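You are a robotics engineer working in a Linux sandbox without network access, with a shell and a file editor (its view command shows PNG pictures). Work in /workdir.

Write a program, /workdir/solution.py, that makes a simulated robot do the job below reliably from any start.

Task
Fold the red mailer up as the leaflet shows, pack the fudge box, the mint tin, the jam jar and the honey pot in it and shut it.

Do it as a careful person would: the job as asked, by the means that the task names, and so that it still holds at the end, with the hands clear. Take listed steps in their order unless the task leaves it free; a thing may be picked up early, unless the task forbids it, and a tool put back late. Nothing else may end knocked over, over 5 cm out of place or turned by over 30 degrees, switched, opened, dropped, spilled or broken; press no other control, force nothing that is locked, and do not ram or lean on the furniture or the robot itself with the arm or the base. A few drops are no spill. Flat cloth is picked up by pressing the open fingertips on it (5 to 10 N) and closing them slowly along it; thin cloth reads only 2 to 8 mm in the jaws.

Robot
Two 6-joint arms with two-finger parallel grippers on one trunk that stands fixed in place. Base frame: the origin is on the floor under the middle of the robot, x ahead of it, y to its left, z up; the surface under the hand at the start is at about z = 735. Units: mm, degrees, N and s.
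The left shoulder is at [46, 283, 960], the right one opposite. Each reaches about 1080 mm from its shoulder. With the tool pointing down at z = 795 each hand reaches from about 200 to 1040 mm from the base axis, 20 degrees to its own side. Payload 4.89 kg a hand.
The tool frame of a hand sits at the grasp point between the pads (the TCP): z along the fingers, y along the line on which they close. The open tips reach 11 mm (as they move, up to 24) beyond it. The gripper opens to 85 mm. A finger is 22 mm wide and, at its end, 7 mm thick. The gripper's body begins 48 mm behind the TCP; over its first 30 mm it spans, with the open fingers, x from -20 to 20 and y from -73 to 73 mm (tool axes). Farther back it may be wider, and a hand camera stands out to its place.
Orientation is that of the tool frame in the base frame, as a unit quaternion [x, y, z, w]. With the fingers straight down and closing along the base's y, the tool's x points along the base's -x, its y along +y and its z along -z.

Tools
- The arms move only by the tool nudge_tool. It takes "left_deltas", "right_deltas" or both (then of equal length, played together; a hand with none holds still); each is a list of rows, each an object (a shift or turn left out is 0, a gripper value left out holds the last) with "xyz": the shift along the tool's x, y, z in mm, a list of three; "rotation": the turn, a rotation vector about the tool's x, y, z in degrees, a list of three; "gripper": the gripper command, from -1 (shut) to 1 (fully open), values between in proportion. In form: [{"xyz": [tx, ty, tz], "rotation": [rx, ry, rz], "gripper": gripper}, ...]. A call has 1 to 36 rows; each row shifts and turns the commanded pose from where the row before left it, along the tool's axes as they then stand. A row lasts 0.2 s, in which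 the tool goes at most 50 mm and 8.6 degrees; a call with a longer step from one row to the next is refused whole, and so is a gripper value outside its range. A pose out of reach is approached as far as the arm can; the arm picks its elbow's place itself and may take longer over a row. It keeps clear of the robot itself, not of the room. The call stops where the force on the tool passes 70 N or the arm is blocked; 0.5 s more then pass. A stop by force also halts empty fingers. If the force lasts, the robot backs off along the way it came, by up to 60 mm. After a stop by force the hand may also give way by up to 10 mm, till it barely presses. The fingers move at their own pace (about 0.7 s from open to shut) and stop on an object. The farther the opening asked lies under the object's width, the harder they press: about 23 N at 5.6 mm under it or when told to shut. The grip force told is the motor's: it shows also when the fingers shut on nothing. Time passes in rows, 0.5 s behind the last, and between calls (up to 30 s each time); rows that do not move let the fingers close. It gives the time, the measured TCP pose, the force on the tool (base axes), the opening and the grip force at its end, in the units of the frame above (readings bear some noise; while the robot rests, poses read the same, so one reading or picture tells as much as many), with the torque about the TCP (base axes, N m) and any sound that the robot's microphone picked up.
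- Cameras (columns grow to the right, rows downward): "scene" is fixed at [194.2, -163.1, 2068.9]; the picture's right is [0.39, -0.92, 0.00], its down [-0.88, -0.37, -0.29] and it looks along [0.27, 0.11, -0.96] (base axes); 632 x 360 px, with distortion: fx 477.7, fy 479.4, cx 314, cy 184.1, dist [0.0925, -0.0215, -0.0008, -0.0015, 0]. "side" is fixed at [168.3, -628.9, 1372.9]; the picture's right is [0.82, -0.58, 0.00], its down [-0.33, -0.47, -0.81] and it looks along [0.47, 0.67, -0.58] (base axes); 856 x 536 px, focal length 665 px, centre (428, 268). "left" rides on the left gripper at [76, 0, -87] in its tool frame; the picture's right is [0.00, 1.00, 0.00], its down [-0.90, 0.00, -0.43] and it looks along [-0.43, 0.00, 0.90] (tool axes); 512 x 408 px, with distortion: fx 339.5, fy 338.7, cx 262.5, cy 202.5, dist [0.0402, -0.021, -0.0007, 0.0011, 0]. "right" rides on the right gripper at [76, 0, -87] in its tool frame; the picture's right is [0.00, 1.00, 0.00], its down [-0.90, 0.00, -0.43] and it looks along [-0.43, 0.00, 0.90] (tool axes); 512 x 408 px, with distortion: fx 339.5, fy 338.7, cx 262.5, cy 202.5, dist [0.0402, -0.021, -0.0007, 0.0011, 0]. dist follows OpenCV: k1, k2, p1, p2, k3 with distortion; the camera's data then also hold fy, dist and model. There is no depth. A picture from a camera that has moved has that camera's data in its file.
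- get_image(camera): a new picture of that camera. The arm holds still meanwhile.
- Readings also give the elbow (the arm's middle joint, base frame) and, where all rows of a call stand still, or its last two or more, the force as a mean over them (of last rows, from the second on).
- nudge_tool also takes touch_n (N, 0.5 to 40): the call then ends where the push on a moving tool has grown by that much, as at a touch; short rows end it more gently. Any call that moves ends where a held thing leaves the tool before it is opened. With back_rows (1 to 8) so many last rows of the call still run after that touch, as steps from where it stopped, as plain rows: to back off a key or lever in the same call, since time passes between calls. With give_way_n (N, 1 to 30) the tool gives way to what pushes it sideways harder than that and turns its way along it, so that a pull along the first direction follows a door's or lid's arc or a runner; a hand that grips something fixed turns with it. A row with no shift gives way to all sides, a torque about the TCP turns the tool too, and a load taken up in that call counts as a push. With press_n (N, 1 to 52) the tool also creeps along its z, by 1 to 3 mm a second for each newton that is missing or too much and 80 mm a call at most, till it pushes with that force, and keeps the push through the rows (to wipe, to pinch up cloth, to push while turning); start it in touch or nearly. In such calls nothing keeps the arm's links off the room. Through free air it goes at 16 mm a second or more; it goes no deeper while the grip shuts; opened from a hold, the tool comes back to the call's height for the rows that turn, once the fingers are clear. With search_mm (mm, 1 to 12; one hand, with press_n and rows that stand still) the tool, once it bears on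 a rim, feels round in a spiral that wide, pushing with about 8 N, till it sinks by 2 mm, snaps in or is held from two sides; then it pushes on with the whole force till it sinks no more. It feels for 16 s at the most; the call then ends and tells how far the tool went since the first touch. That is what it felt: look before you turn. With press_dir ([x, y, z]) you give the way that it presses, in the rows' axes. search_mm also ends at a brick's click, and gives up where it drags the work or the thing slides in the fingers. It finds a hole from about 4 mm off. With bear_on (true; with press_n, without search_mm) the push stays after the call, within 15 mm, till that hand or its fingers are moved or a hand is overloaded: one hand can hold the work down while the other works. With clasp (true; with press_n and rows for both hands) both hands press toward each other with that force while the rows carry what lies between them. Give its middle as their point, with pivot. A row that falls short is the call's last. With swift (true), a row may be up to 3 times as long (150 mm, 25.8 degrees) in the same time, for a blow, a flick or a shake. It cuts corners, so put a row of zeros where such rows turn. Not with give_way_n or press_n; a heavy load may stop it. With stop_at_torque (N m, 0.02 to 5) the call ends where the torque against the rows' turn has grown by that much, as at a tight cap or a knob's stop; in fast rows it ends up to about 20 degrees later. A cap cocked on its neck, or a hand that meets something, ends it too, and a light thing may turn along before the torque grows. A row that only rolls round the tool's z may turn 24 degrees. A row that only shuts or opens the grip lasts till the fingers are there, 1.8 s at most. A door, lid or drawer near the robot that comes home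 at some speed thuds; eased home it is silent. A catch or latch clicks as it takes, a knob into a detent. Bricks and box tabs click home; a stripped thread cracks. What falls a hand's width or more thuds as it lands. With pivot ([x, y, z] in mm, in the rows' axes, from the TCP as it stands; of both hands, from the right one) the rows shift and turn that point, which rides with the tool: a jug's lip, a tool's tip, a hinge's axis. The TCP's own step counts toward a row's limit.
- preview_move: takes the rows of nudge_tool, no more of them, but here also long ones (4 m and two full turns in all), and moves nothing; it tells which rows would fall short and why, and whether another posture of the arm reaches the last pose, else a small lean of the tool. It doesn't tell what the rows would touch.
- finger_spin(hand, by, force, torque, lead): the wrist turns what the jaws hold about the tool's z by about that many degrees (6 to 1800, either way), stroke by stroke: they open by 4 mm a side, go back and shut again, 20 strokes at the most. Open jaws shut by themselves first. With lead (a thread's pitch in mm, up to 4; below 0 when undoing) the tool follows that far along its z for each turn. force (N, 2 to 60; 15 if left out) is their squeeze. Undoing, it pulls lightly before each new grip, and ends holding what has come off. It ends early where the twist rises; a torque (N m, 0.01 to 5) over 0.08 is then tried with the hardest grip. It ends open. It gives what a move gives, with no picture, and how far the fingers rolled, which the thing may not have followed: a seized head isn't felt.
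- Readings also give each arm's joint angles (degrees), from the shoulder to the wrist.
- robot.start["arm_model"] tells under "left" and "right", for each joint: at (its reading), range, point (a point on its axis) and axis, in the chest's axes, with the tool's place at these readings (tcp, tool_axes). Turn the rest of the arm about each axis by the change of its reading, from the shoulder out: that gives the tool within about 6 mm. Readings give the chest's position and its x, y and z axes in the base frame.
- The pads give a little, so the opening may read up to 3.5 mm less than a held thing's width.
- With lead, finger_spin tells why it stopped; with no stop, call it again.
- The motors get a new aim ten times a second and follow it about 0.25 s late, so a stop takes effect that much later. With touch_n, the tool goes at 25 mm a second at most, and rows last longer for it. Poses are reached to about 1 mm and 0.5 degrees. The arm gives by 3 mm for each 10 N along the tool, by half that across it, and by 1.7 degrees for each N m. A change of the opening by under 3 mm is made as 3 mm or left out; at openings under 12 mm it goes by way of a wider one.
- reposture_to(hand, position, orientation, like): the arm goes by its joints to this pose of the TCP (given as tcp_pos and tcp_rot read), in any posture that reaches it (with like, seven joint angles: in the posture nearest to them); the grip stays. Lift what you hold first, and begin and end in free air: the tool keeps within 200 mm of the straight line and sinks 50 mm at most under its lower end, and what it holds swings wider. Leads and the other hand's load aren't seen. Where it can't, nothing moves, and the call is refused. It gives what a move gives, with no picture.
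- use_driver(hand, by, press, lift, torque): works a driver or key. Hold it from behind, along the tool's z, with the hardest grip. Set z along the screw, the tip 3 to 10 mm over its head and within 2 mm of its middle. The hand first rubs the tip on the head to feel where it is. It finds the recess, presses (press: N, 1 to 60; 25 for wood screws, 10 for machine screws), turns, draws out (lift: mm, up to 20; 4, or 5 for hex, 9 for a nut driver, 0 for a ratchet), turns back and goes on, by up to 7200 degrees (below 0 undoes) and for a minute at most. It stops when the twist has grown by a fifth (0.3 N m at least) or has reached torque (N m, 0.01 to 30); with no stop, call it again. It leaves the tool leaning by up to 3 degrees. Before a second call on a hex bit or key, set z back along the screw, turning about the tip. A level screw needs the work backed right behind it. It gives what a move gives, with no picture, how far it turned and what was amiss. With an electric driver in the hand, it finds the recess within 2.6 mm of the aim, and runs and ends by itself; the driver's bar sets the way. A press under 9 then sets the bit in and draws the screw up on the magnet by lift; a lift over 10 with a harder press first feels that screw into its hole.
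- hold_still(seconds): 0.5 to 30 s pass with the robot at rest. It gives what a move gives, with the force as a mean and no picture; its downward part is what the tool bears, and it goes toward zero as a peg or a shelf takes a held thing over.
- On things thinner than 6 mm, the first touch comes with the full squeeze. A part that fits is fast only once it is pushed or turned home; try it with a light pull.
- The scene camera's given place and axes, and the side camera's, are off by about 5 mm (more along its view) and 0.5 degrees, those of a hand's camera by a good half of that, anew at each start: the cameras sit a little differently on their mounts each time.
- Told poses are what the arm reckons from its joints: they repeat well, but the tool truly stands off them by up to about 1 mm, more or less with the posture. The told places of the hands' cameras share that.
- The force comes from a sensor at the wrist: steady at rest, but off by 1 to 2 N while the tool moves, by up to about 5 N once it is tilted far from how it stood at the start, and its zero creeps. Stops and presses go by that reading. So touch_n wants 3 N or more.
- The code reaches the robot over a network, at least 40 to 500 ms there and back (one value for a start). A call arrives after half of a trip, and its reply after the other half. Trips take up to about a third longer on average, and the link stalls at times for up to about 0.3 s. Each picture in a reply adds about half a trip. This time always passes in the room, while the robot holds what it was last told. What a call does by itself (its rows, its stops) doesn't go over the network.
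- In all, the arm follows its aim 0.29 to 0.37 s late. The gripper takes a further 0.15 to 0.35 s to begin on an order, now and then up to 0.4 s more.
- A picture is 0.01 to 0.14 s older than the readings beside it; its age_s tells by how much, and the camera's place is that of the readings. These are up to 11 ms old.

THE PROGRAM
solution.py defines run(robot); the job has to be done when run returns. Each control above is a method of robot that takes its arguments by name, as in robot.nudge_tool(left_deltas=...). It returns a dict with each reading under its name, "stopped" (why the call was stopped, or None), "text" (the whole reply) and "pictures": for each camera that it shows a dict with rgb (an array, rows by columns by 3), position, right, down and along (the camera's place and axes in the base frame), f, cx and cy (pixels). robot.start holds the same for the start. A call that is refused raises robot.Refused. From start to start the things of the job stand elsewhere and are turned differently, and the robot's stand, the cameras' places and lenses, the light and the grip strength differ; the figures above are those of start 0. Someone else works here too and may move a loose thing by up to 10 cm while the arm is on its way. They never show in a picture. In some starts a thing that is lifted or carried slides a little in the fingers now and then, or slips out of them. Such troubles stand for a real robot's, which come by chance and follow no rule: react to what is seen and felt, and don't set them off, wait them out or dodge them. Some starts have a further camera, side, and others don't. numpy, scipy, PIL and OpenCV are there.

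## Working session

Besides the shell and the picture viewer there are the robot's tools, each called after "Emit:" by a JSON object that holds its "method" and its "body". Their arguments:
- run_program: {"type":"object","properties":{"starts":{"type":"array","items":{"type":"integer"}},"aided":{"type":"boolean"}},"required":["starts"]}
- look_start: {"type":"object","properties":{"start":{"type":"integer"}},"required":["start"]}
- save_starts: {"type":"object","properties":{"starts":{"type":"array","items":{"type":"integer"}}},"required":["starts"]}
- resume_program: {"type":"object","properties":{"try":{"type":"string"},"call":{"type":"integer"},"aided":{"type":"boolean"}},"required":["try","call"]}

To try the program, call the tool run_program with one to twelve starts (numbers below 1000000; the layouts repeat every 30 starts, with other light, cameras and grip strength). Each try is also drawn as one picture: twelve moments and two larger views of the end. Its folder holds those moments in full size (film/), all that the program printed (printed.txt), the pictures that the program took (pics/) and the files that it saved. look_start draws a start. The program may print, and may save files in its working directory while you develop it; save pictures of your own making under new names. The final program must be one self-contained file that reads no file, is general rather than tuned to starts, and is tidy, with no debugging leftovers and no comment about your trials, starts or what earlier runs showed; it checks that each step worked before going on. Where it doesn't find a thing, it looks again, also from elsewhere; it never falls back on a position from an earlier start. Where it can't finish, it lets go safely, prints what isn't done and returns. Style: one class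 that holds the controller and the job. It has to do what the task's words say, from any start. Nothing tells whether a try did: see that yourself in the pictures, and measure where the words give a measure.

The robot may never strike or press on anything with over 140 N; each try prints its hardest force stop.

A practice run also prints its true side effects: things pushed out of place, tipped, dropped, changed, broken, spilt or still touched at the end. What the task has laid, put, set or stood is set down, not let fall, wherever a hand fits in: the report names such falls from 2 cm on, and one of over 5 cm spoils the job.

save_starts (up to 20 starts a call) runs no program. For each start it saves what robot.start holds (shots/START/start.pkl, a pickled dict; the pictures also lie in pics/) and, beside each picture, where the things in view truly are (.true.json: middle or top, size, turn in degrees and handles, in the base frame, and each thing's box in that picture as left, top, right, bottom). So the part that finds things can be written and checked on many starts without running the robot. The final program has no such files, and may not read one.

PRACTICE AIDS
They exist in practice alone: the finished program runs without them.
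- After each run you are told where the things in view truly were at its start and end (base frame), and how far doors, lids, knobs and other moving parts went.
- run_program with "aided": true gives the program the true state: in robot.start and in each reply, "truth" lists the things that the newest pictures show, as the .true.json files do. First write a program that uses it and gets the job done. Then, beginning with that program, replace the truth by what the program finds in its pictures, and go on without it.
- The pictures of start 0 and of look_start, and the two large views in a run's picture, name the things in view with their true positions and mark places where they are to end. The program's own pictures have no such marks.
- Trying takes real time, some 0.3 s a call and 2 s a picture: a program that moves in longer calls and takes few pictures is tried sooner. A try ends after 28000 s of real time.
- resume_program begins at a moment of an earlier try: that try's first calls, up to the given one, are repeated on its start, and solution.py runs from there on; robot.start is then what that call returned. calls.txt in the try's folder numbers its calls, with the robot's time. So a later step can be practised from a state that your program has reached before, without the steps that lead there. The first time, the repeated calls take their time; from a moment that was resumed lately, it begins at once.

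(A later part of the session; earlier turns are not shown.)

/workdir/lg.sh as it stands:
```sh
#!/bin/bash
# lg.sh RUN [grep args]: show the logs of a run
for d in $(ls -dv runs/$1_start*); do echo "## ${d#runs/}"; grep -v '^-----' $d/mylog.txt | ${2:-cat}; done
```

Emit:
{"method": "run_program", "body": {"starts": [0,1,3,5,6,7,8,9,10,11,13,14], "aided": true}}

```text
start 0: the program ran to its end; ended at 39 s after 24 calls; force stops 0; side effects: none; picture: runs/059_start0/film.png
truly, at the start (base frame, mm): red mailer middle [537.0, -25.0, 736.0], turned -55.0 degrees; fudge box middle [611.0, -328.0, 746.0], turned -150.0 degrees; red mailer inside top [540.0, -23.0, 738.0], turned -55.0 degrees; mint tin middle [505.0, -269.0, 747.0], turned -69.0 degrees; jam jar middle [706.0, 338.0, 753.0], turned -12.0 degrees; honey pot middle [602.0, 253.0, 753.0], turned -37.0 degrees; red mailer left lid wing middle [624.0, 172.0, 736.0], turned to 0.0 degrees (shut 90.0, open 0.0); red mailer left back ear middle [540.0, 127.0, 736.0], turned to 0.0 degrees (shut 90.0, open 0.0); red mailer lid middle [687.0, 82.0, 736.0], turned to -0.0 degrees (shut 90.0, open 0.0); red mailer tuck flap middle [758.0, 132.0, 736.0], turned to -0.0 degrees (shut 90.0, open 0.0); red mailer back wall middle [613.0, 29.0, 736.0], turned to -0.0 degrees (shut 90.0, open 0.0); red mailer left wall top middle [441.0, 109.0, 736.0], turned to 0.0 degrees (shut 90.0, open 0.0); red mailer left inner wall middle [421.0, 137.0, 736.0], turned to 0.0 degrees (shut 90.0, open 0.0); red mailer left outer wall middle [461.0, 80.0, 736.0], turned to 0.0 degrees (shut 90.0, open 0.0); red mailer right inner wall middle [652.0, -188.0, 736.0], turned to 0.0 degrees (shut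 90.0, open 0.0); red mailer right wall top middle [632.0, -160.0, 736.0], turned to 0.0 degrees (shut 90.0, open 0.0)
truly, at the end (base frame, mm): red mailer middle [537.0, -25.0, 736.0], turned -55.0 degrees; fudge box middle [611.0, -328.0, 746.0], turned -150.0 degrees; red mailer inside top [540.0, -23.0, 738.0], turned -55.0 degrees; mint tin middle [505.0, -269.0, 747.0], turned -69.0 degrees; jam jar middle [706.0, 338.0, 753.0], turned -12.0 degrees; honey pot middle [602.0, 253.0, 753.0], turned -37.0 degrees
truly, parts that move: red mailer left lid wing turns from 90 (shut) to 0 (open) degrees: 0 at the start, 0 to 0 on the way, 0 at the end; red mailer left back ear turns from 90 (shut) to 0 (open) degrees: 0 at the start, 0 to 0 on the way, 0 at the end; red mailer lid turns from 90 (shut) to 0 (open) degrees: -0 at the start, -0 to -0 on the way, -0 at the end; red mailer tuck flap turns from 90 (shut) to 0 (open) degrees: -0 at the start, -0 to -0 on the way, -0 at the end; red mailer back wall turns from 90 (shut) to 0 (open) degrees: -0 at the start, -0 to -0 on the way, -0 at the end; red mailer left wall top turns from 90 (shut) to 0 (open) degrees: 0 at the start, 0 to 0 on the way, 0 at the end; red mailer left inner wall turns from 90 (shut) to 0 (open) degrees: 0 at the start, 0 to 0 on the way, 0 at the end; red mailer left outer wall turns from 90 (shut) to 0 (open) degrees: 0 at the start, 0 to 0 on the way, 0 at the end

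start 1: the program ran to its end; ended at 41 s after 24 calls; force stops 0; side effects: none; picture: runs/059_start1/film.png
truly, at the start (base frame, mm): red mailer middle [500.0, -107.0, 736.0], turned -62.0 degrees; fudge box middle [462.0, -394.0, 746.0], turned -15.0 degrees; red mailer inside top [503.0, -105.0, 738.0], turned -62.0 degrees; mint tin middle [647.0, -473.0, 747.0], turned -53.0 degrees; jam jar middle [480.0, 255.0, 753.0], turned -155.0 degrees; honey pot middle [672.0, 173.0, 753.0], turned 7.0 degrees; red mailer left lid wing middle [610.0, 79.0, 736.0], turned to 0.0 degrees (shut 90.0, open 0.0); red mailer left back ear middle [522.0, 45.0, 736.0], turned to 0.0 degrees (shut 90.0, open 0.0); red mailer right front ear middle [478.0, -258.0, 736.0], turned to -0.0 degrees (shut 90.0, open 0.0); red mailer lid middle [662.0, -19.0, 736.0], turned to -0.0 degrees (shut 90.0, open 0.0); red mailer right outer wall middle [562.0, -221.0, 736.0], turned to 0.0 degrees (shut 90.0, open 0.0); red mailer right wall top middle [578.0, -252.0, 736.0], turned to 0.0 degrees (shut 90.0, open 0.0); red mailer back wall middle [582.0, -62.0, 736.0], turned to -0.0 degrees (shut 90.0, open 0.0); red mailer right inner wall middle [595.0, -282.0, 736.0], turned to 0.0 degrees (shut 90.0, open 0.0); red mailer tuck flap middle [739.0, 23.0, 736.0], turned to -0.0 degrees (shut 90.0, open 0.0); red mailer left outer wall middle [438.0, 8.0, 736.0], turned to 0.0 degrees (shut 90.0, open 0.0)
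truly, at the end (base frame, mm): red mailer middle [500.0, -107.0, 736.0], turned -62.0 degrees; fudge box middle [462.0, -394.0, 746.0], turned -15.0 degrees; red mailer inside top [503.0, -105.0, 738.0], turned -62.0 degrees; mint tin middle [647.0, -473.0, 747.0], turned -53.0 degrees; jam jar middle [480.0, 255.0, 753.0], turned -155.0 degrees; honey pot middle [672.0, 173.0, 753.0], turned 7.0 degrees; red mailer right front ear middle [478.0, -258.0, 736.0], turned to -0.0 degrees (shut 90.0, open 0.0); red mailer right inner wall middle [595.0, -282.0, 736.0], turned to 0.0 degrees (shut 90.0, open 0.0); red mailer right wall top middle [578.0, -252.0, 736.0], turned to 0.0 degrees (shut 90.0, open 0.0); red mailer right outer wall middle [562.0, -221.0, 736.0], turned to 0.0 degrees (shut 90.0, open 0.0)
truly, parts that move: red mailer left lid wing turns from 90 (shut) to 0 (open) degrees: 0 at the start, 0 to 0 on the way, 0 at the end; red mailer left back ear turns from 90 (shut) to 0 (open) degrees: 0 at the start, 0 to 0 on the way, 0 at the end; red mailer right front ear turns from 90 (shut) to 0 (open) degrees: -0 at the start, -0 to -0 on the way, -0 at the end; red mailer lid turns from 90 (shut) to 0 (open) degrees: -0 at the start, -0 to -0 on the way, -0 at the end; red mailer right outer wall turns from 90 (shut) to 0 (open) degrees: 0 at the start, 0 to 0 on the way, 0 at the end; red mailer right wall top turns from 90 (shut) to 0 (open) degrees: 0 at the start, 0 to 0 on the way, 0 at the end; red mailer back wall turns from 90 (shut) to 0 (open) degrees: -0 at the start, -0 to -0 on the way, -0 at the end; red mailer right inner wall turns from 90 (shut) to 0 (open) degrees: 0 at the start, 0 to 0 on the way, 0 at the end

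start 3: the program ran to its end; ended at 35 s after 24 calls; force stops 0; side effects: none; picture: runs/059_start3/film.png
truly, at the start (base frame, mm): red mailer middle [675.0, -59.0, 736.0], turned 0.0 degrees; fudge box middle [763.0, -297.0, 746.0], turned -153.0 degrees; red mailer inside top [675.0, -55.0, 738.0], turned 0.0 degrees; mint tin middle [708.0, -396.0, 747.0], turned 174.0 degrees; jam jar middle [535.0, 239.0, 753.0], turned 93.0 degrees; honey pot middle [701.0, 291.0, 753.0], turned -116.0 degrees; red mailer left lid wing middle [565.0, 127.0, 736.0], turned to 0.0 degrees (shut 90.0, open 0.0); red mailer tuck flap middle [675.0, 213.0, 736.0], turned to -0.0 degrees (shut 90.0, open 0.0); red mailer lid middle [675.0, 126.0, 736.0], turned to -0.0 degrees (shut 90.0, open 0.0); red mailer left back ear middle [553.0, 33.0, 736.0], turned to 0.0 degrees (shut 90.0, open 0.0); red mailer back wall middle [675.0, 34.0, 736.0], turned to -0.0 degrees (shut 90.0, open 0.0); red mailer left front ear middle [553.0, -150.0, 736.0], turned to -0.0 degrees (shut 90.0, open 0.0); red mailer front wall middle [675.0, -151.0, 736.0], turned to 0.0 degrees (shut 90.0, open 0.0); red mailer left wall top middle [510.0, -59.0, 736.0], turned to 0.0 degrees (shut 90.0, open 0.0); red mailer left outer wall middle [545.0, -59.0, 736.0], turned to 0.0 degrees (shut 90.0, open 0.0); red mailer left inner wall middle [476.0, -58.0, 736.0], turned to 0.0 degrees (shut 90.0, open 0.0)
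truly, at the end (base frame, mm): red mailer middle [675.0, -59.0, 736.0], turned 0.0 degrees; fudge box middle [763.0, -297.0, 746.0], turned -153.0 degrees; red mailer inside top [675.0, -55.0, 738.0], turned 0.0 degrees; mint tin middle [708.0, -396.0, 747.0], turned 174.0 degrees; jam jar middle [535.0, 239.0, 753.0], turned 93.0 degrees; honey pot middle [701.0, 291.0, 753.0], turned -116.0 degrees
truly, parts that move: red mailer left lid wing turns from 90 (shut) to 0 (open) degrees: 0 at the start, 0 to 0 on the way, 0 at the end; red mailer tuck flap turns from 90 (shut) to 0 (open) degrees: -0 at the start, -0 to -0 on the way, -0 at the end; red mailer lid turns from 90 (shut) to 0 (open) degrees: -0 at the start, -0 to -0 on the way, -0 at the end; red mailer left back ear turns from 90 (shut) to 0 (open) degrees: 0 at the start, 0 to 0 on the way, 0 at the end; red mailer back wall turns from 90 (shut) to 0 (open) degrees: -0 at the start, -0 to -0 on the way, -0 at the end; red mailer left front ear turns from 90 (shut) to 0 (open) degrees: -0 at the start, -0 to -0 on the way, -0 at the end; red mailer front wall turns from 90 (shut) to 0 (open) degrees: 0 at the start, 0 to 0 on the way, 0 at the end; red mailer left wall top turns from 90 (shut) to 0 (open) degrees: 0 at the start, 0 to 0 on the way, 0 at the end

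start 5: the program ran to its end; ended at 36 s after 24 calls; force stops 0; side effects: none; picture: runs/059_start5/film.png
truly, at the start (base frame, mm): red mailer middle [635.0, -77.0, 736.0], turned -58.0 degrees; fudge box middle [617.0, -511.0, 746.0], turned 27.0 degrees; red mailer inside top [638.0, -75.0, 738.0], turned -58.0 degrees; mint tin middle [837.0, -344.0, 747.0], turned 54.0 degrees; jam jar middle [627.0, 256.0, 753.0], turned 16.0 degrees; honey pot middle [610.0, 177.0, 753.0], turned -109.0 degrees; red mailer right front ear middle [622.0, -230.0, 736.0], turned to -0.0 degrees (shut 90.0, open 0.0); red mailer right inner wall middle [741.0, -246.0, 736.0], turned to 0.0 degrees (shut 90.0, open 0.0); red mailer right wall top middle [722.0, -217.0, 736.0], turned to 0.0 degrees (shut 90.0, open 0.0); red mailer right outer wall middle [704.0, -188.0, 736.0], turned to 0.0 degrees (shut 90.0, open 0.0); red mailer front wall middle [556.0, -127.0, 736.0], turned to 0.0 degrees (shut 90.0, open 0.0); red mailer left inner wall middle [529.0, 91.0, 736.0], turned to 0.0 degrees (shut 90.0, open 0.0); red mailer left wall top middle [548.0, 62.0, 736.0], turned to 0.0 degrees (shut 90.0, open 0.0); red mailer left back ear middle [648.0, 75.0, 736.0], turned to 0.0 degrees (shut 90.0, open 0.0); red mailer left outer wall middle [566.0, 33.0, 736.0], turned to 0.0 degrees (shut 90.0, open 0.0); red mailer left lid wing middle [734.0, 115.0, 736.0], turned to 0.0 degrees (shut 90.0, open 0.0)
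truly, at the end (base frame, mm): red mailer middle [635.0, -77.0, 736.0], turned -58.0 degrees; fudge box middle [617.0, -511.0, 746.0], turned 27.0 degrees; red mailer inside top [638.0, -75.0, 738.0], turned -58.0 degrees; mint tin middle [837.0, -344.0, 747.0], turned 54.0 degrees; jam jar middle [627.0, 256.0, 753.0], turned 16.0 degrees; honey pot middle [610.0, 177.0, 753.0], turned -109.0 degrees
truly, parts that move: red mailer right front ear turns from 90 (shut) to 0 (open) degrees: -0 at the start, -0 to -0 on the way, -0 at the end; red mailer right inner wall turns from 90 (shut) to 0 (open) degrees: 0 at the start, 0 to 0 on the way, 0 at the end; red mailer right wall top turns from 90 (shut) to 0 (open) degrees: 0 at the start, 0 to 0 on the way, 0 at the end; red mailer right outer wall turns from 90 (shut) to 0 (open) degrees: 0 at the start, 0 to 0 on the way, 0 at the end; red mailer front wall turns from 90 (shut) to 0 (open) degrees: 0 at the start, 0 to 0 on the way, 0 at the end; red mailer left inner wall turns from 90 (shut) to 0 (open) degrees: 0 at the start, 0 to 0 on the way, 0 at the end; red mailer left wall top turns from 90 (shut) to 0 (open) degrees: 0 at the start, 0 to 0 on the way, 0 at the end; red mailer left back ear turns from 90 (shut) to 0 (open) degrees: 0 at the start, 0 to 0 on the way, 0 at the end

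start 6: the program ran to its end; ended at 41 s after 24 calls; force stops 0; side effects: none; picture: runs/059_start6/film.png
truly, at the start (base frame, mm): red mailer middle [542.0, 92.0, 736.0], turned -78.0 degrees; fudge box middle [472.0, -282.0, 746.0], turned -122.0 degrees; red mailer inside top [546.0, 93.0, 738.0], turned -78.0 degrees; mint tin middle [700.0, -342.0, 747.0], turned -56.0 degrees; jam jar middle [788.0, 281.0, 753.0], turned 140.0 degrees; honey pot middle [697.0, 393.0, 753.0], turned 59.0 degrees; red mailer left inner wall middle [499.0, 287.0, 736.0], turned to 0.0 degrees (shut 90.0, open 0.0); red mailer left wall top middle [507.0, 253.0, 736.0], turned to 0.0 degrees (shut 90.0, open 0.0); red mailer left outer wall middle [514.0, 219.0, 736.0], turned to 0.0 degrees (shut 90.0, open 0.0); red mailer right inner wall middle [584.0, -103.0, 736.0], turned to 0.0 degrees (shut 90.0, open 0.0); red mailer left back ear middle [605.0, 231.0, 736.0], turned to 0.0 degrees (shut 90.0, open 0.0); red mailer right wall top middle [577.0, -69.0, 736.0], turned to 0.0 degrees (shut 90.0, open 0.0); red mailer left front ear middle [426.0, 192.0, 736.0], turned to -0.0 degrees (shut 90.0, open 0.0); red mailer right front ear middle [478.0, -47.0, 736.0], turned to -0.0 degrees (shut 90.0, open 0.0); red mailer right outer wall middle [570.0, -35.0, 736.0], turned to 0.0 degrees (shut 90.0, open 0.0); red mailer left lid wing middle [699.0, 239.0, 736.0], turned to 0.0 degrees (shut 90.0, open 0.0)
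truly, at the end (base frame, mm): red mailer middle [542.0, 92.0, 736.0], turned -78.0 degrees; fudge box middle [472.0, -282.0, 746.0], turned -122.0 degrees; red mailer inside top [546.0, 93.0, 738.0], turned -78.0 degrees; mint tin middle [700.0, -342.0, 747.0], turned -56.0 degrees; jam jar middle [788.0, 281.0, 753.0], turned 140.0 degrees; honey pot middle [697.0, 393.0, 753.0], turned 59.0 degrees; red mailer left inner wall middle [499.0, 287.0, 736.0], turned to 0.0 degrees (shut 90.0, open 0.0); red mailer left wall top middle [507.0, 253.0, 736.0], turned to 0.0 degrees (shut 90.0, open 0.0); red mailer left outer wall middle [514.0, 219.0, 736.0], turned to 0.0 degrees (shut 90.0, open 0.0); red mailer left front ear middle [426.0, 192.0, 736.0], turned to -0.0 degrees (shut 90.0, open 0.0)
truly, parts that move: red mailer left inner wall turns from 90 (shut) to 0 (open) degrees: 0 at the start, 0 to 0 on the way, 0 at the end; red mailer left wall top turns from 90 (shut) to 0 (open) degrees: 0 at the start, 0 to 0 on the way, 0 at the end; red mailer left outer wall turns from 90 (shut) to 0 (open) degrees: 0 at the start, 0 to 0 on the way, 0 at the end; red mailer right inner wall turns from 90 (shut) to 0 (open) degrees: 0 at the start, 0 to 0 on the way, 0 at the end; red mailer left back ear turns from 90 (shut) to 0 (open) degrees: 0 at the start, 0 to 0 on the way, 0 at the end; red mailer right wall top turns from 90 (shut) to 0 (open) degrees: 0 at the start, 0 to 0 on the way, 0 at the end; red mailer left front ear turns from 90 (shut) to 0 (open) degrees: -0 at the start, -0 to -0 on the way, -0 at the end; red mailer right front ear turns from 90 (shut) to 0 (open) degrees: -0 at the start, -0 to -0 on the way, -0 at the end

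start 7: the program ran to its end; ended at 48 s after 24 calls; force stops 0; side effects: none; picture: runs/059_start7/film.png
truly, at the start (base frame, mm): red mailer middle [498.0, -9.0, 736.0], turned 30.0 degrees; fudge box middle [586.0, -204.0, 746.0], turned -63.0 degrees; red mailer inside top [496.0, -6.0, 738.0], turned 30.0 degrees; mint tin middle [455.0, -291.0, 747.0], turned 105.0 degrees; jam jar middle [627.0, 448.0, 753.0], turned -176.0 degrees; honey pot middle [603.0, 355.0, 753.0], turned 7.0 degrees; red mailer front wall middle [545.0, -89.0, 736.0], turned to 0.0 degrees (shut 90.0, open 0.0); red mailer left front ear middle [438.0, -150.0, 736.0], turned to -0.0 degrees (shut 90.0, open 0.0); red mailer left outer wall middle [386.0, -74.0, 736.0], turned to 0.0 degrees (shut 90.0, open 0.0); red mailer right lid wing middle [502.0, 207.0, 736.0], turned to 0.0 degrees (shut 90.0, open 0.0); red mailer right front ear middle [650.0, -28.0, 736.0], turned to -0.0 degrees (shut 90.0, open 0.0); red mailer left wall top middle [355.0, -91.0, 736.0], turned to 0.0 degrees (shut 90.0, open 0.0); red mailer left inner wall middle [326.0, -108.0, 736.0], turned to 0.0 degrees (shut 90.0, open 0.0); red mailer right back ear middle [559.0, 131.0, 736.0], turned to 0.0 degrees (shut 90.0, open 0.0); red mailer right outer wall middle [611.0, 56.0, 736.0], turned to 0.0 degrees (shut 90.0, open 0.0); red mailer tuck flap middle [363.0, 227.0, 736.0], turned to -0.0 degrees (shut 90.0, open 0.0)
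truly, at the end (base frame, mm): red mailer middle [498.0, -9.0, 736.0], turned 30.0 degrees; fudge box middle [586.0, -204.0, 746.0], turned -63.0 degrees; red mailer inside top [496.0, -6.0, 738.0], turned 30.0 degrees; mint tin middle [455.0, -291.0, 747.0], turned 105.0 degrees; jam jar middle [627.0, 448.0, 753.0], turned -176.0 degrees; honey pot middle [603.0, 355.0, 753.0], turned 7.0 degrees; red mailer right lid wing middle [502.0, 207.0, 736.0], turned to 0.0 degrees (shut 90.0, open 0.0); red mailer tuck flap middle [363.0, 227.0, 736.0], turned to -0.0 degrees (shut 90.0, open 0.0)
truly, parts that move: red mailer front wall turns from 90 (shut) to 0 (open) degrees: 0 at the start, 0 to 0 on the way, 0 at the end; red mailer left front ear turns from 90 (shut) to 0 (open) degrees: -0 at the start, -0 to -0 on the way, -0 at the end; red mailer left outer wall turns from 90 (shut) to 0 (open) degrees: 0 at the start, 0 to 0 on the way, 0 at the end; red mailer right lid wing turns from 90 (shut) to 0 (open) degrees: 0 at the start, 0 to 0 on the way, 0 at the end; red mailer right front ear turns from 90 (shut) to 0 (open) degrees: -0 at the start, -0 to -0 on the way, -0 at the end; red mailer left wall top turns from 90 (shut) to 0 (open) degrees: 0 at the start, 0 to 0 on the way, 0 at the end; red mailer left inner wall turns from 90 (shut) to 0 (open) degrees: 0 at the start, 0 to 0 on the way, 0 at the end; red mailer right back ear turns from 90 (shut) to 0 (open) degrees: 0 at the start, 0 to 0 on the way, 0 at the end

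start 8: the program ran to its end; ended at 37 s after 24 calls; force stops 0; side effects: none; picture: runs/059_start8/film.png
truly, at the start (base frame, mm): red mailer middle [634.0, -87.0, 736.0], turned -23.0 degrees; fudge box middle [445.0, -455.0, 746.0], turned 163.0 degrees; red mailer inside top [636.0, -84.0, 738.0], turned -23.0 degrees; mint tin middle [758.0, -290.0, 747.0], turned -76.0 degrees; jam jar middle [659.0, 313.0, 753.0], turned -14.0 degrees; honey pot middle [509.0, 289.0, 753.0], turned -89.0 degrees; red mailer left lid wing middle [606.0, 127.0, 736.0], turned to 0.0 degrees (shut 90.0, open 0.0); red mailer left back ear middle [558.0, 45.0, 736.0], turned to 0.0 degrees (shut 90.0, open 0.0); red mailer left wall top middle [483.0, -22.0, 736.0], turned to 0.0 degrees (shut 90.0, open 0.0); red mailer left outer wall middle [515.0, -36.0, 736.0], turned to 0.0 degrees (shut 90.0, open 0.0); red mailer left inner wall middle [451.0, -9.0, 736.0], turned to 0.0 degrees (shut 90.0, open 0.0); red mailer lid middle [707.0, 82.0, 736.0], turned to -0.0 degrees (shut 90.0, open 0.0); red mailer back wall middle [671.0, -2.0, 736.0], turned to -0.0 degrees (shut 90.0, open 0.0); red mailer tuck flap middle [742.0, 163.0, 736.0], turned to -0.0 degrees (shut 90.0, open 0.0); red mailer front wall middle [598.0, -173.0, 736.0], turned to 0.0 degrees (shut 90.0, open 0.0); red mailer left front ear middle [486.0, -123.0, 736.0], turned to -0.0 degrees (shut 90.0, open 0.0)
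truly, at the end (base frame, mm): red mailer middle [634.0, -87.0, 736.0], turned -23.0 degrees; fudge box middle [445.0, -455.0, 746.0], turned 163.0 degrees; red mailer inside top [636.0, -84.0, 738.0], turned -23.0 degrees; mint tin middle [758.0, -290.0, 747.0], turned -76.0 degrees; jam jar middle [659.0, 313.0, 753.0], turned -14.0 degrees; honey pot middle [509.0, 289.0, 753.0], turned -89.0 degrees
truly, parts that move: red mailer left lid wing turns from 90 (shut) to 0 (open) degrees: 0 at the start, 0 to 0 on the way, 0 at the end; red mailer left back ear turns from 90 (shut) to 0 (open) degrees: 0 at the start, 0 to 0 on the way, 0 at the end; red mailer left wall top turns from 90 (shut) to 0 (open) degrees: 0 at the start, 0 to 0 on the way, 0 at the end; red mailer left outer wall turns from 90 (shut) to 0 (open) degrees: 0 at the start, 0 to 0 on the way, 0 at the end; red mailer left inner wall turns from 90 (shut) to 0 (open) degrees: 0 at the start, 0 to 0 on the way, 0 at the end; red mailer lid turns from 90 (shut) to 0 (open) degrees: -0 at the start, -0 to -0 on the way, -0 at the end; red mailer back wall turns from 90 (shut) to 0 (open) degrees: -0 at the start, -0 to -0 on the way, -0 at the end; red mailer tuck flap turns from 90 (shut) to 0 (open) degrees: -0 at the start, -0 to -0 on the way, -0 at the end

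start 9: the program ran to its end; ended at 37 s after 24 calls; force stops 0; side effects: none; picture: runs/059_start9/film.png
truly, at the start (base frame, mm): red mailer middle [649.0, 21.0, 736.0], turned -42.0 degrees; fudge box middle [500.0, -192.0, 746.0], turned -137.0 degrees; red mailer inside top [652.0, 24.0, 738.0], turned -42.0 degrees; mint tin middle [599.0, -370.0, 747.0], turned 137.0 degrees; jam jar middle [594.0, 328.0, 753.0], turned -130.0 degrees; honey pot middle [632.0, 414.0, 753.0], turned -123.0 degrees; red mailer right front ear middle [680.0, -129.0, 736.0], turned to -0.0 degrees (shut 90.0, open 0.0); red mailer left lid wing middle [690.0, 233.0, 736.0], turned to 0.0 degrees (shut 90.0, open 0.0); red mailer front wall middle [588.0, -48.0, 736.0], turned to 0.0 degrees (shut 90.0, open 0.0); red mailer left back ear middle [619.0, 171.0, 736.0], turned to 0.0 degrees (shut 90.0, open 0.0); red mailer right outer wall middle [746.0, -65.0, 736.0], turned to 0.0 degrees (shut 90.0, open 0.0); red mailer right wall top middle [773.0, -88.0, 736.0], turned to 0.0 degrees (shut 90.0, open 0.0); red mailer left inner wall middle [500.0, 153.0, 736.0], turned to 0.0 degrees (shut 90.0, open 0.0); red mailer right inner wall middle [798.0, -111.0, 736.0], turned to 0.0 degrees (shut 90.0, open 0.0); red mailer left wall top middle [526.0, 131.0, 736.0], turned to 0.0 degrees (shut 90.0, open 0.0); red mailer lid middle [772.0, 159.0, 736.0], turned to -0.0 degrees (shut 90.0, open 0.0)
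truly, at the end (base frame, mm): red mailer middle [649.0, 21.0, 736.0], turned -42.0 degrees; fudge box middle [500.0, -192.0, 746.0], turned -137.0 degrees; red mailer inside top [652.0, 24.0, 738.0], turned -42.0 degrees; mint tin middle [599.0, -370.0, 747.0], turned 137.0 degrees; jam jar middle [594.0, 328.0, 753.0], turned -130.0 degrees; honey pot middle [632.0, 414.0, 753.0], turned -123.0 degrees
truly, parts that move: red mailer right front ear turns from 90 (shut) to 0 (open) degrees: -0 at the start, -0 to -0 on the way, -0 at the end; red mailer left lid wing turns from 90 (shut) to 0 (open) degrees: 0 at the start, 0 to 0 on the way, 0 at the end; red mailer front wall turns from 90 (shut) to 0 (open) degrees: 0 at the start, 0 to 0 on the way, 0 at the end; red mailer left back ear turns from 90 (shut) to 0 (open) degrees: 0 at the start, 0 to 0 on the way, 0 at the end; red mailer right outer wall turns from 90 (shut) to 0 (open) degrees: 0 at the start, 0 to 0 on the way, 0 at the end; red mailer right wall top turns from 90 (shut) to 0 (open) degrees: 0 at the start, 0 to 0 on the way, 0 at the end; red mailer left inner wall turns from 90 (shut) to 0 (open) degrees: 0 at the start, 0 to 0 on the way, 0 at the end; red mailer right inner wall turns from 90 (shut) to 0 (open) degrees: 0 at the start, 0 to 0 on the way, 0 at the end

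start 10: the program ran to its end; ended at 37 s after 24 calls; force stops 0; side effects: none; picture: runs/059_start10/film.png
truly, at the start (base frame, mm): red mailer middle [665.0, 45.0, 736.0], turned -160.0 degrees; fudge box middle [634.0, -293.0, 746.0], turned -12.0 degrees; red mailer inside top [667.0, 41.0, 738.0], turned -160.0 degrees; mint tin middle [516.0, -197.0, 747.0], turned 176.0 degrees; jam jar middle [507.0, 243.0, 753.0], turned -13.0 degrees; honey pot middle [616.0, 383.0, 753.0], turned 109.0 degrees; red mailer right back ear middle [582.0, -83.0, 736.0], turned to 0.0 degrees (shut 90.0, open 0.0); red mailer right lid wing middle [625.0, -167.0, 736.0], turned to 0.0 degrees (shut 90.0, open 0.0); red mailer right inner wall middle [478.0, -23.0, 736.0], turned to 0.0 degrees (shut 90.0, open 0.0); red mailer right wall top middle [510.0, -11.0, 736.0], turned to 0.0 degrees (shut 90.0, open 0.0); red mailer right outer wall middle [543.0, 1.0, 736.0], turned to 0.0 degrees (shut 90.0, open 0.0); red mailer lid middle [729.0, -128.0, 736.0], turned to -0.0 degrees (shut 90.0, open 0.0); red mailer back wall middle [697.0, -42.0, 736.0], turned to -0.0 degrees (shut 90.0, open 0.0); red mailer tuck flap middle [759.0, -210.0, 736.0], turned to -0.0 degrees (shut 90.0, open 0.0); red mailer right front ear middle [519.0, 89.0, 736.0], turned to -0.0 degrees (shut 90.0, open 0.0); red mailer front wall middle [634.0, 132.0, 736.0], turned to 0.0 degrees (shut 90.0, open 0.0)
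truly, at the end (base frame, mm): red mailer middle [665.0, 45.0, 736.0], turned -160.0 degrees; fudge box middle [634.0, -293.0, 746.0], turned -12.0 degrees; red mailer inside top [667.0, 41.0, 738.0], turned -160.0 degrees; mint tin middle [516.0, -197.0, 747.0], turned 176.0 degrees; jam jar middle [507.0, 243.0, 753.0], turned -13.0 degrees; honey pot middle [616.0, 383.0, 753.0], turned 109.0 degrees
truly, parts that move: red mailer right back ear turns from 90 (shut) to 0 (open) degrees: 0 at the start, 0 to 0 on the way, 0 at the end; red mailer right lid wing turns from 90 (shut) to 0 (open) degrees: 0 at the start, 0 to 0 on the way, 0 at the end; red mailer right inner wall turns from 90 (shut) to 0 (open) degrees: 0 at the start, 0 to 0 on the way, 0 at the end; red mailer right wall top turns from 90 (shut) to 0 (open) degrees: 0 at the start, 0 to 0 on the way, 0 at the end; red mailer right outer wall turns from 90 (shut) to 0 (open) degrees: 0 at the start, 0 to 0 on the way, 0 at the end; red mailer lid turns from 90 (shut) to 0 (open) degrees: -0 at the start, -0 to -0 on the way, -0 at the end; red mailer back wall turns from 90 (shut) to 0 (open) degrees: -0 at the start, -0 to -0 on the way, -0 at the end; red mailer tuck flap turns from 90 (shut) to 0 (open) degrees: -0 at the start, -0 to -0 on the way, -0 at the end

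start 11: the program ran to its end; ended at 38 s after 24 calls; force stops 0; side effects: none; picture: runs/059_start11/film.png
truly, at the start (base frame, mm): red mailer middle [490.0, -7.0, 736.0], turned -120.0 degrees; fudge box middle [703.0, -290.0, 746.0], turned 11.0 degrees; red mailer inside top [494.0, -9.0, 738.0], turned -120.0 degrees; mint tin middle [458.0, -264.0, 747.0], turned 166.0 degrees; jam jar middle [430.0, 208.0, 753.0], turned 1.0 degrees; honey pot middle [628.0, 238.0, 753.0], turned -160.0 degrees; red mailer right lid wing middle [595.0, -196.0, 736.0], turned to 0.0 degrees (shut 90.0, open 0.0); red mailer right back ear middle [508.0, -159.0, 736.0], turned to 0.0 degrees (shut 90.0, open 0.0); red mailer tuck flap middle [726.0, -144.0, 736.0], turned to -0.0 degrees (shut 90.0, open 0.0); red mailer lid middle [650.0, -100.0, 736.0], turned to -0.0 degrees (shut 90.0, open 0.0); red mailer left inner wall middle [590.0, 165.0, 736.0], turned to 0.0 degrees (shut 90.0, open 0.0); red mailer right inner wall middle [390.0, -180.0, 736.0], turned to 0.0 degrees (shut 90.0, open 0.0); red mailer right wall top middle [408.0, -150.0, 736.0], turned to 0.0 degrees (shut 90.0, open 0.0); red mailer left wall top middle [573.0, 135.0, 736.0], turned to 0.0 degrees (shut 90.0, open 0.0); red mailer right outer wall middle [425.0, -120.0, 736.0], turned to 0.0 degrees (shut 90.0, open 0.0); red mailer back wall middle [571.0, -54.0, 736.0], turned to -0.0 degrees (shut 90.0, open 0.0)
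truly, at the end (base frame, mm): red mailer middle [490.0, -7.0, 736.0], turned -120.0 degrees; fudge box middle [703.0, -290.0, 746.0], turned 11.0 degrees; red mailer inside top [494.0, -9.0, 738.0], turned -120.0 degrees; mint tin middle [458.0, -264.0, 747.0], turned 166.0 degrees; jam jar middle [430.0, 208.0, 753.0], turned 1.0 degrees; honey pot middle [628.0, 238.0, 753.0], turned -160.0 degrees
truly, parts that move: red mailer right lid wing turns from 90 (shut) to 0 (open) degrees: 0 at the start, 0 to 0 on the way, 0 at the end; red mailer right back ear turns from 90 (shut) to 0 (open) degrees: 0 at the start, 0 to 0 on the way, 0 at the end; red mailer tuck flap turns from 90 (shut) to 0 (open) degrees: -0 at the start, -0 to -0 on the way, -0 at the end; red mailer lid turns from 90 (shut) to 0 (open) degrees: -0 at the start, -0 to -0 on the way, -0 at the end; red mailer left inner wall turns from 90 (shut) to 0 (open) degrees: 0 at the start, 0 to 0 on the way, 0 at the end; red mailer right inner wall turns from 90 (shut) to 0 (open) degrees: 0 at the start, 0 to 0 on the way, 0 at the end; red mailer right wall top turns from 90 (shut) to 0 (open) degrees: 0 at the start, 0 to 0 on the way, 0 at the end; red mailer left wall top turns from 90 (shut) to 0 (open) degrees: 0 at the start, 0 to 0 on the way, 0 at the end

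start 13: the program ran to its end; ended at 40 s after 24 calls; force stops 0; side effects: none; picture: runs/059_start13/film.png
truly, at the start (base frame, mm): red mailer middle [646.0, 82.0, 736.0], turned -174.0 degrees; fudge box middle [471.0, -294.0, 746.0], turned -168.0 degrees; red mailer inside top [647.0, 78.0, 738.0], turned -174.0 degrees; mint tin middle [457.0, -109.0, 747.0], turned -150.0 degrees; jam jar middle [727.0, 452.0, 753.0], turned -98.0 degrees; honey pot middle [529.0, 441.0, 753.0], turned -14.0 degrees; red mailer tuck flap middle [676.0, -188.0, 736.0], turned to -0.0 degrees (shut 90.0, open 0.0); red mailer lid middle [666.0, -101.0, 736.0], turned to -0.0 degrees (shut 90.0, open 0.0); red mailer left lid wing middle [776.0, -90.0, 736.0], turned to 0.0 degrees (shut 90.0, open 0.0); red mailer right lid wing middle [557.0, -114.0, 736.0], turned to 0.0 degrees (shut 90.0, open 0.0); red mailer back wall middle [656.0, -10.0, 736.0], turned to -0.0 degrees (shut 90.0, open 0.0); red mailer left back ear middle [778.0, 4.0, 736.0], turned to 0.0 degrees (shut 90.0, open 0.0); red mailer right back ear middle [535.0, -22.0, 736.0], turned to 0.0 degrees (shut 90.0, open 0.0); red mailer left outer wall middle [775.0, 96.0, 736.0], turned to 0.0 degrees (shut 90.0, open 0.0); red mailer right outer wall middle [517.0, 68.0, 736.0], turned to 0.0 degrees (shut 90.0, open 0.0); red mailer left wall top middle [810.0, 100.0, 736.0], turned to 0.0 degrees (shut 90.0, open 0.0)
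truly, at the end (base frame, mm): red mailer middle [646.0, 82.0, 736.0], turned -174.0 degrees; fudge box middle [471.0, -294.0, 746.0], turned -168.0 degrees; red mailer inside top [647.0, 78.0, 738.0], turned -174.0 degrees; mint tin middle [457.0, -109.0, 747.0], turned -150.0 degrees; jam jar middle [727.0, 452.0, 753.0], turned -98.0 degrees; honey pot middle [529.0, 441.0, 753.0], turned -14.0 degrees
truly, parts that move: red mailer tuck flap turns from 90 (shut) to 0 (open) degrees: -0 at the start, -0 to -0 on the way, -0 at the end; red mailer lid turns from 90 (shut) to 0 (open) degrees: -0 at the start, -0 to -0 on the way, -0 at the end; red mailer left lid wing turns from 90 (shut) to 0 (open) degrees: 0 at the start, 0 to 0 on the way, 0 at the end; red mailer right lid wing turns from 90 (shut) to 0 (open) degrees: 0 at the start, 0 to 0 on the way, 0 at the end; red mailer back wall turns from 90 (shut) to 0 (open) degrees: -0 at the start, -0 to -0 on the way, -0 at the end; red mailer left back ear turns from 90 (shut) to 0 (open) degrees: 0 at the start, 0 to 0 on the way, 0 at the end; red mailer right back ear turns from 90 (shut) to 0 (open) degrees: 0 at the start, 0 to 0 on the way, 0 at the end; red mailer left outer wall turns from 90 (shut) to 0 (open) degrees: 0 at the start, 0 to 0 on the way, 0 at the end

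start 14: the program ran to its end; ended at 38 s after 24 calls; force stops 0; side effects: none; picture: runs/059_start14/film.png
truly, at the start (base frame, mm): red mailer middle [553.0, -126.0, 736.0], turned 8.0 degrees; fudge box middle [670.0, -396.0, 746.0], turned 98.0 degrees; red mailer inside top [552.0, -122.0, 738.0], turned 8.0 degrees; mint tin middle [581.0, -334.0, 747.0], turned -102.0 degrees; jam jar middle [480.0, 210.0, 753.0], turned -45.0 degrees; honey pot middle [529.0, 375.0, 753.0], turned -79.0 degrees; red mailer right lid wing middle [637.0, 72.0, 736.0], turned to 0.0 degrees (shut 90.0, open 0.0); red mailer tuck flap middle [516.0, 144.0, 736.0], turned to -0.0 degrees (shut 90.0, open 0.0); red mailer lid middle [528.0, 57.0, 736.0], turned to -0.0 degrees (shut 90.0, open 0.0); red mailer right back ear middle [662.0, -19.0, 736.0], turned to 0.0 degrees (shut 90.0, open 0.0); red mailer left front ear middle [444.0, -233.0, 736.0], turned to -0.0 degrees (shut 90.0, open 0.0); red mailer front wall middle [565.0, -218.0, 736.0], turned to 0.0 degrees (shut 90.0, open 0.0); red mailer back wall middle [540.0, -34.0, 736.0], turned to -0.0 degrees (shut 90.0, open 0.0); red mailer left lid wing middle [419.0, 43.0, 736.0], turned to 0.0 degrees (shut 90.0, open 0.0); red mailer right outer wall middle [681.0, -109.0, 736.0], turned to 0.0 degrees (shut 90.0, open 0.0); red mailer right front ear middle [686.0, -201.0, 736.0], turned to -0.0 degrees (shut 90.0, open 0.0)
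truly, at the end (base frame, mm): red mailer middle [553.0, -126.0, 736.0], turned 8.0 degrees; fudge box middle [670.0, -396.0, 746.0], turned 98.0 degrees; red mailer inside top [552.0, -122.0, 738.0], turned 8.0 degrees; mint tin middle [581.0, -334.0, 747.0], turned -102.0 degrees; jam jar middle [480.0, 210.0, 753.0], turned -45.0 degrees; honey pot middle [529.0, 375.0, 753.0], turned -79.0 degrees; red mailer left front ear middle [444.0, -233.0, 736.0], turned to -0.0 degrees (shut 90.0, open 0.0)
truly, parts that move: red mailer right lid wing turns from 90 (shut) to 0 (open) degrees: 0 at the start, 0 to 0 on the way, 0 at the end; red mailer tuck flap turns from 90 (shut) to 0 (open) degrees: -0 at the start, -0 to -0 on the way, -0 at the end; red mailer lid turns from 90 (shut) to 0 (open) degrees: -0 at the start, -0 to -0 on the way, -0 at the end; red mailer right back ear turns from 90 (shut) to 0 (open) degrees: 0 at the start, 0 to 0 on the way, 0 at the end; red mailer left front ear turns from 90 (shut) to 0 (open) degrees: -0 at the start, -0 to -0 on the way, -0 at the end; red mailer front wall turns from 90 (shut) to 0 (open) degrees: 0 at the start, 0 to 0 on the way, 0 at the end; red mailer back wall turns from 90 (shut) to 0 (open) degrees: -0 at the start, -0 to -0 on the way, -0 at the end; red mailer left lid wing turns from 90 (shut) to 0 (open) degrees: 0 at the start, 0 to 0 on the way, 0 at the end
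```

```bash
cd /workdir; ./lg.sh 059
```

```text
## 059_start0
edge 383.0 leaflet 899.0 None None box [536.9 -25.1 -54.7] true [537.0, -25.0, 736.0] -55.0
{'fudg': ([611.0, -328.0], [-0.0, 0.0]), 'mint': ([504.0, -269.0], [-1.0, -0.0]), 'jam ': ([708.0, 338.0], [2.0, -0.0]), 'hone': ([602.0, 253.0], [-0.0, 0.0])}
real 60 robot 39
## 059_start1
edge 334.0 leaflet 844.0 None None box [ 500.  -106.5  -61.5] true [500.0, -107.0, 736.0] -62.0
{'fudg': ([463.0, -393.0], [1.0, 1.0]), 'mint': ([648.0, -473.0], [1.0, 0.0]), 'jam ': ([479.0, 255.0], [-1.0, 0.0]), 'hone': ([671.0, 174.0], [-1.0, 1.0])}
real 65 robot 40
## 059_start3
edge 433.0 leaflet 959.0 None None box [674.3 -58.2  -0.4] true [675.0, -59.0, 736.0] 0.0
{'fudg': ([762.0, -297.0], [-1.0, -0.0]), 'mint': ([707.0, -396.0], [-1.0, 0.0]), 'jam ': ([536.0, 240.0], [1.0, 1.0]), 'hone': ([703.0, 292.0], [2.0, 1.0])}
real 57 robot 35
## 059_start5
edge 482.0 leaflet 978.0 None None box [634.5 -76.8 -57.9] true [635.0, -77.0, 736.0] -58.0
{'fudg': ([619.0, -512.0], [2.0, -1.0]), 'mint': ([838.0, -343.0], [1.0, 1.0]), 'jam ': ([625.0, 257.0], [-2.0, 1.0]), 'hone': ([609.0, 179.0], [-1.0, 2.0])}
real 60 robot 36
## 059_start6
edge 384.0 leaflet 866.0 None None box [541.2  92.3 -77.7] true [542.0, 92.0, 736.0] -78.0
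{'fudg': ([471.0, -281.0], [-1.0, 1.0]), 'mint': ([700.0, -342.0], [-0.0, 0.0]), 'jam ': ([788.0, 280.0], [-0.0, -1.0]), 'hone': ([696.0, 393.0], [-1.0, -0.0])}
real 64 robot 41
## 059_start7
edge 287.0 leaflet 783.0 None None box [498.1  -8.8  29.8] true [498.0, -9.0, 736.0] 30.0
{'fudg': ([586.0, -204.0], [-0.0, 0.0]), 'mint': ([454.0, -291.0], [-1.0, 0.0]), 'jam ': ([628.0, 448.0], [1.0, 0.0]), 'hone': ([603.0, 354.0], [0.0, -1.0])}
real 68 robot 48
## 059_start8
edge 383.0 leaflet 917.0 None None box [634.2 -87.3 -23.3] true [634.0, -87.0, 736.0] -23.0
{'fudg': ([446.0, -456.0], [1.0, -1.0]), 'mint': ([759.0, -290.0], [1.0, 0.0]), 'jam ': ([660.0, 312.0], [1.0, -1.0]), 'hone': ([508.0, 288.0], [-1.0, -1.0])}
real 64 robot 37
## 059_start9
edge 435.0 leaflet 933.0 None None box [649.8  20.8 -41.8] true [649.0, 21.0, 736.0] -42.0
{'fudg': ([501.0, -192.0], [1.0, -0.0]), 'mint': ([598.0, -370.0], [-1.0, -0.0]), 'jam ': ([595.0, 326.0], [1.0, -2.0]), 'hone': ([634.0, 413.0], [2.0, -1.0])}
real 61 robot 37
## 059_start10
edge 436.0 leaflet 940.0 None None box [ 665.6   45.5 -160. ] true [665.0, 45.0, 736.0] -160.0
{'fudg': ([633.0, -292.0], [-1.0, 1.0]), 'mint': ([516.0, -196.0], [-0.0, 1.0]), 'jam ': ([507.0, 243.0], [-0.0, -0.0]), 'hone': ([616.0, 383.0], [0.0, -0.0])}
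real 62 robot 37
## 059_start11
edge 335.0 leaflet 809.0 None None box [ 491.2   -6.8 -120. ] true [490.0, -7.0, 736.0] -120.0
{'fudg': ([705.0, -289.0], [2.0, 1.0]), 'mint': ([459.0, -263.0], [1.0, 1.0]), 'jam ': ([431.0, 208.0], [1.0, -0.0]), 'hone': ([629.0, 238.0], [1.0, 0.0])}
real 65 robot 38
## 059_start13
edge 384.0 leaflet 878.0 None None box [ 646.4   81.7 -173.8] true [646.0, 82.0, 736.0] -174.0
{'fudg': ([472.0, -293.0], [1.0, 1.0]), 'mint': ([457.0, -108.0], [0.0, 1.0]), 'jam ': ([727.0, 451.0], [0.0, -1.0]), 'hone': ([529.0, 441.0], [0.0, -0.0])}
real 60 robot 40
## 059_start14
edge 334.0 leaflet 852.0 None None box [ 553.  -126.4    7.6] true [553.0, -126.0, 736.0] 8.0
{'fudg': ([670.0, -396.0], [-0.0, 0.0]), 'mint': ([581.0, -333.0], [-0.0, 1.0]), 'jam ': ([481.0, 208.0], [1.0, -2.0]), 'hone': ([530.0, 375.0], [1.0, -0.0])}
real 58 robot 38
```

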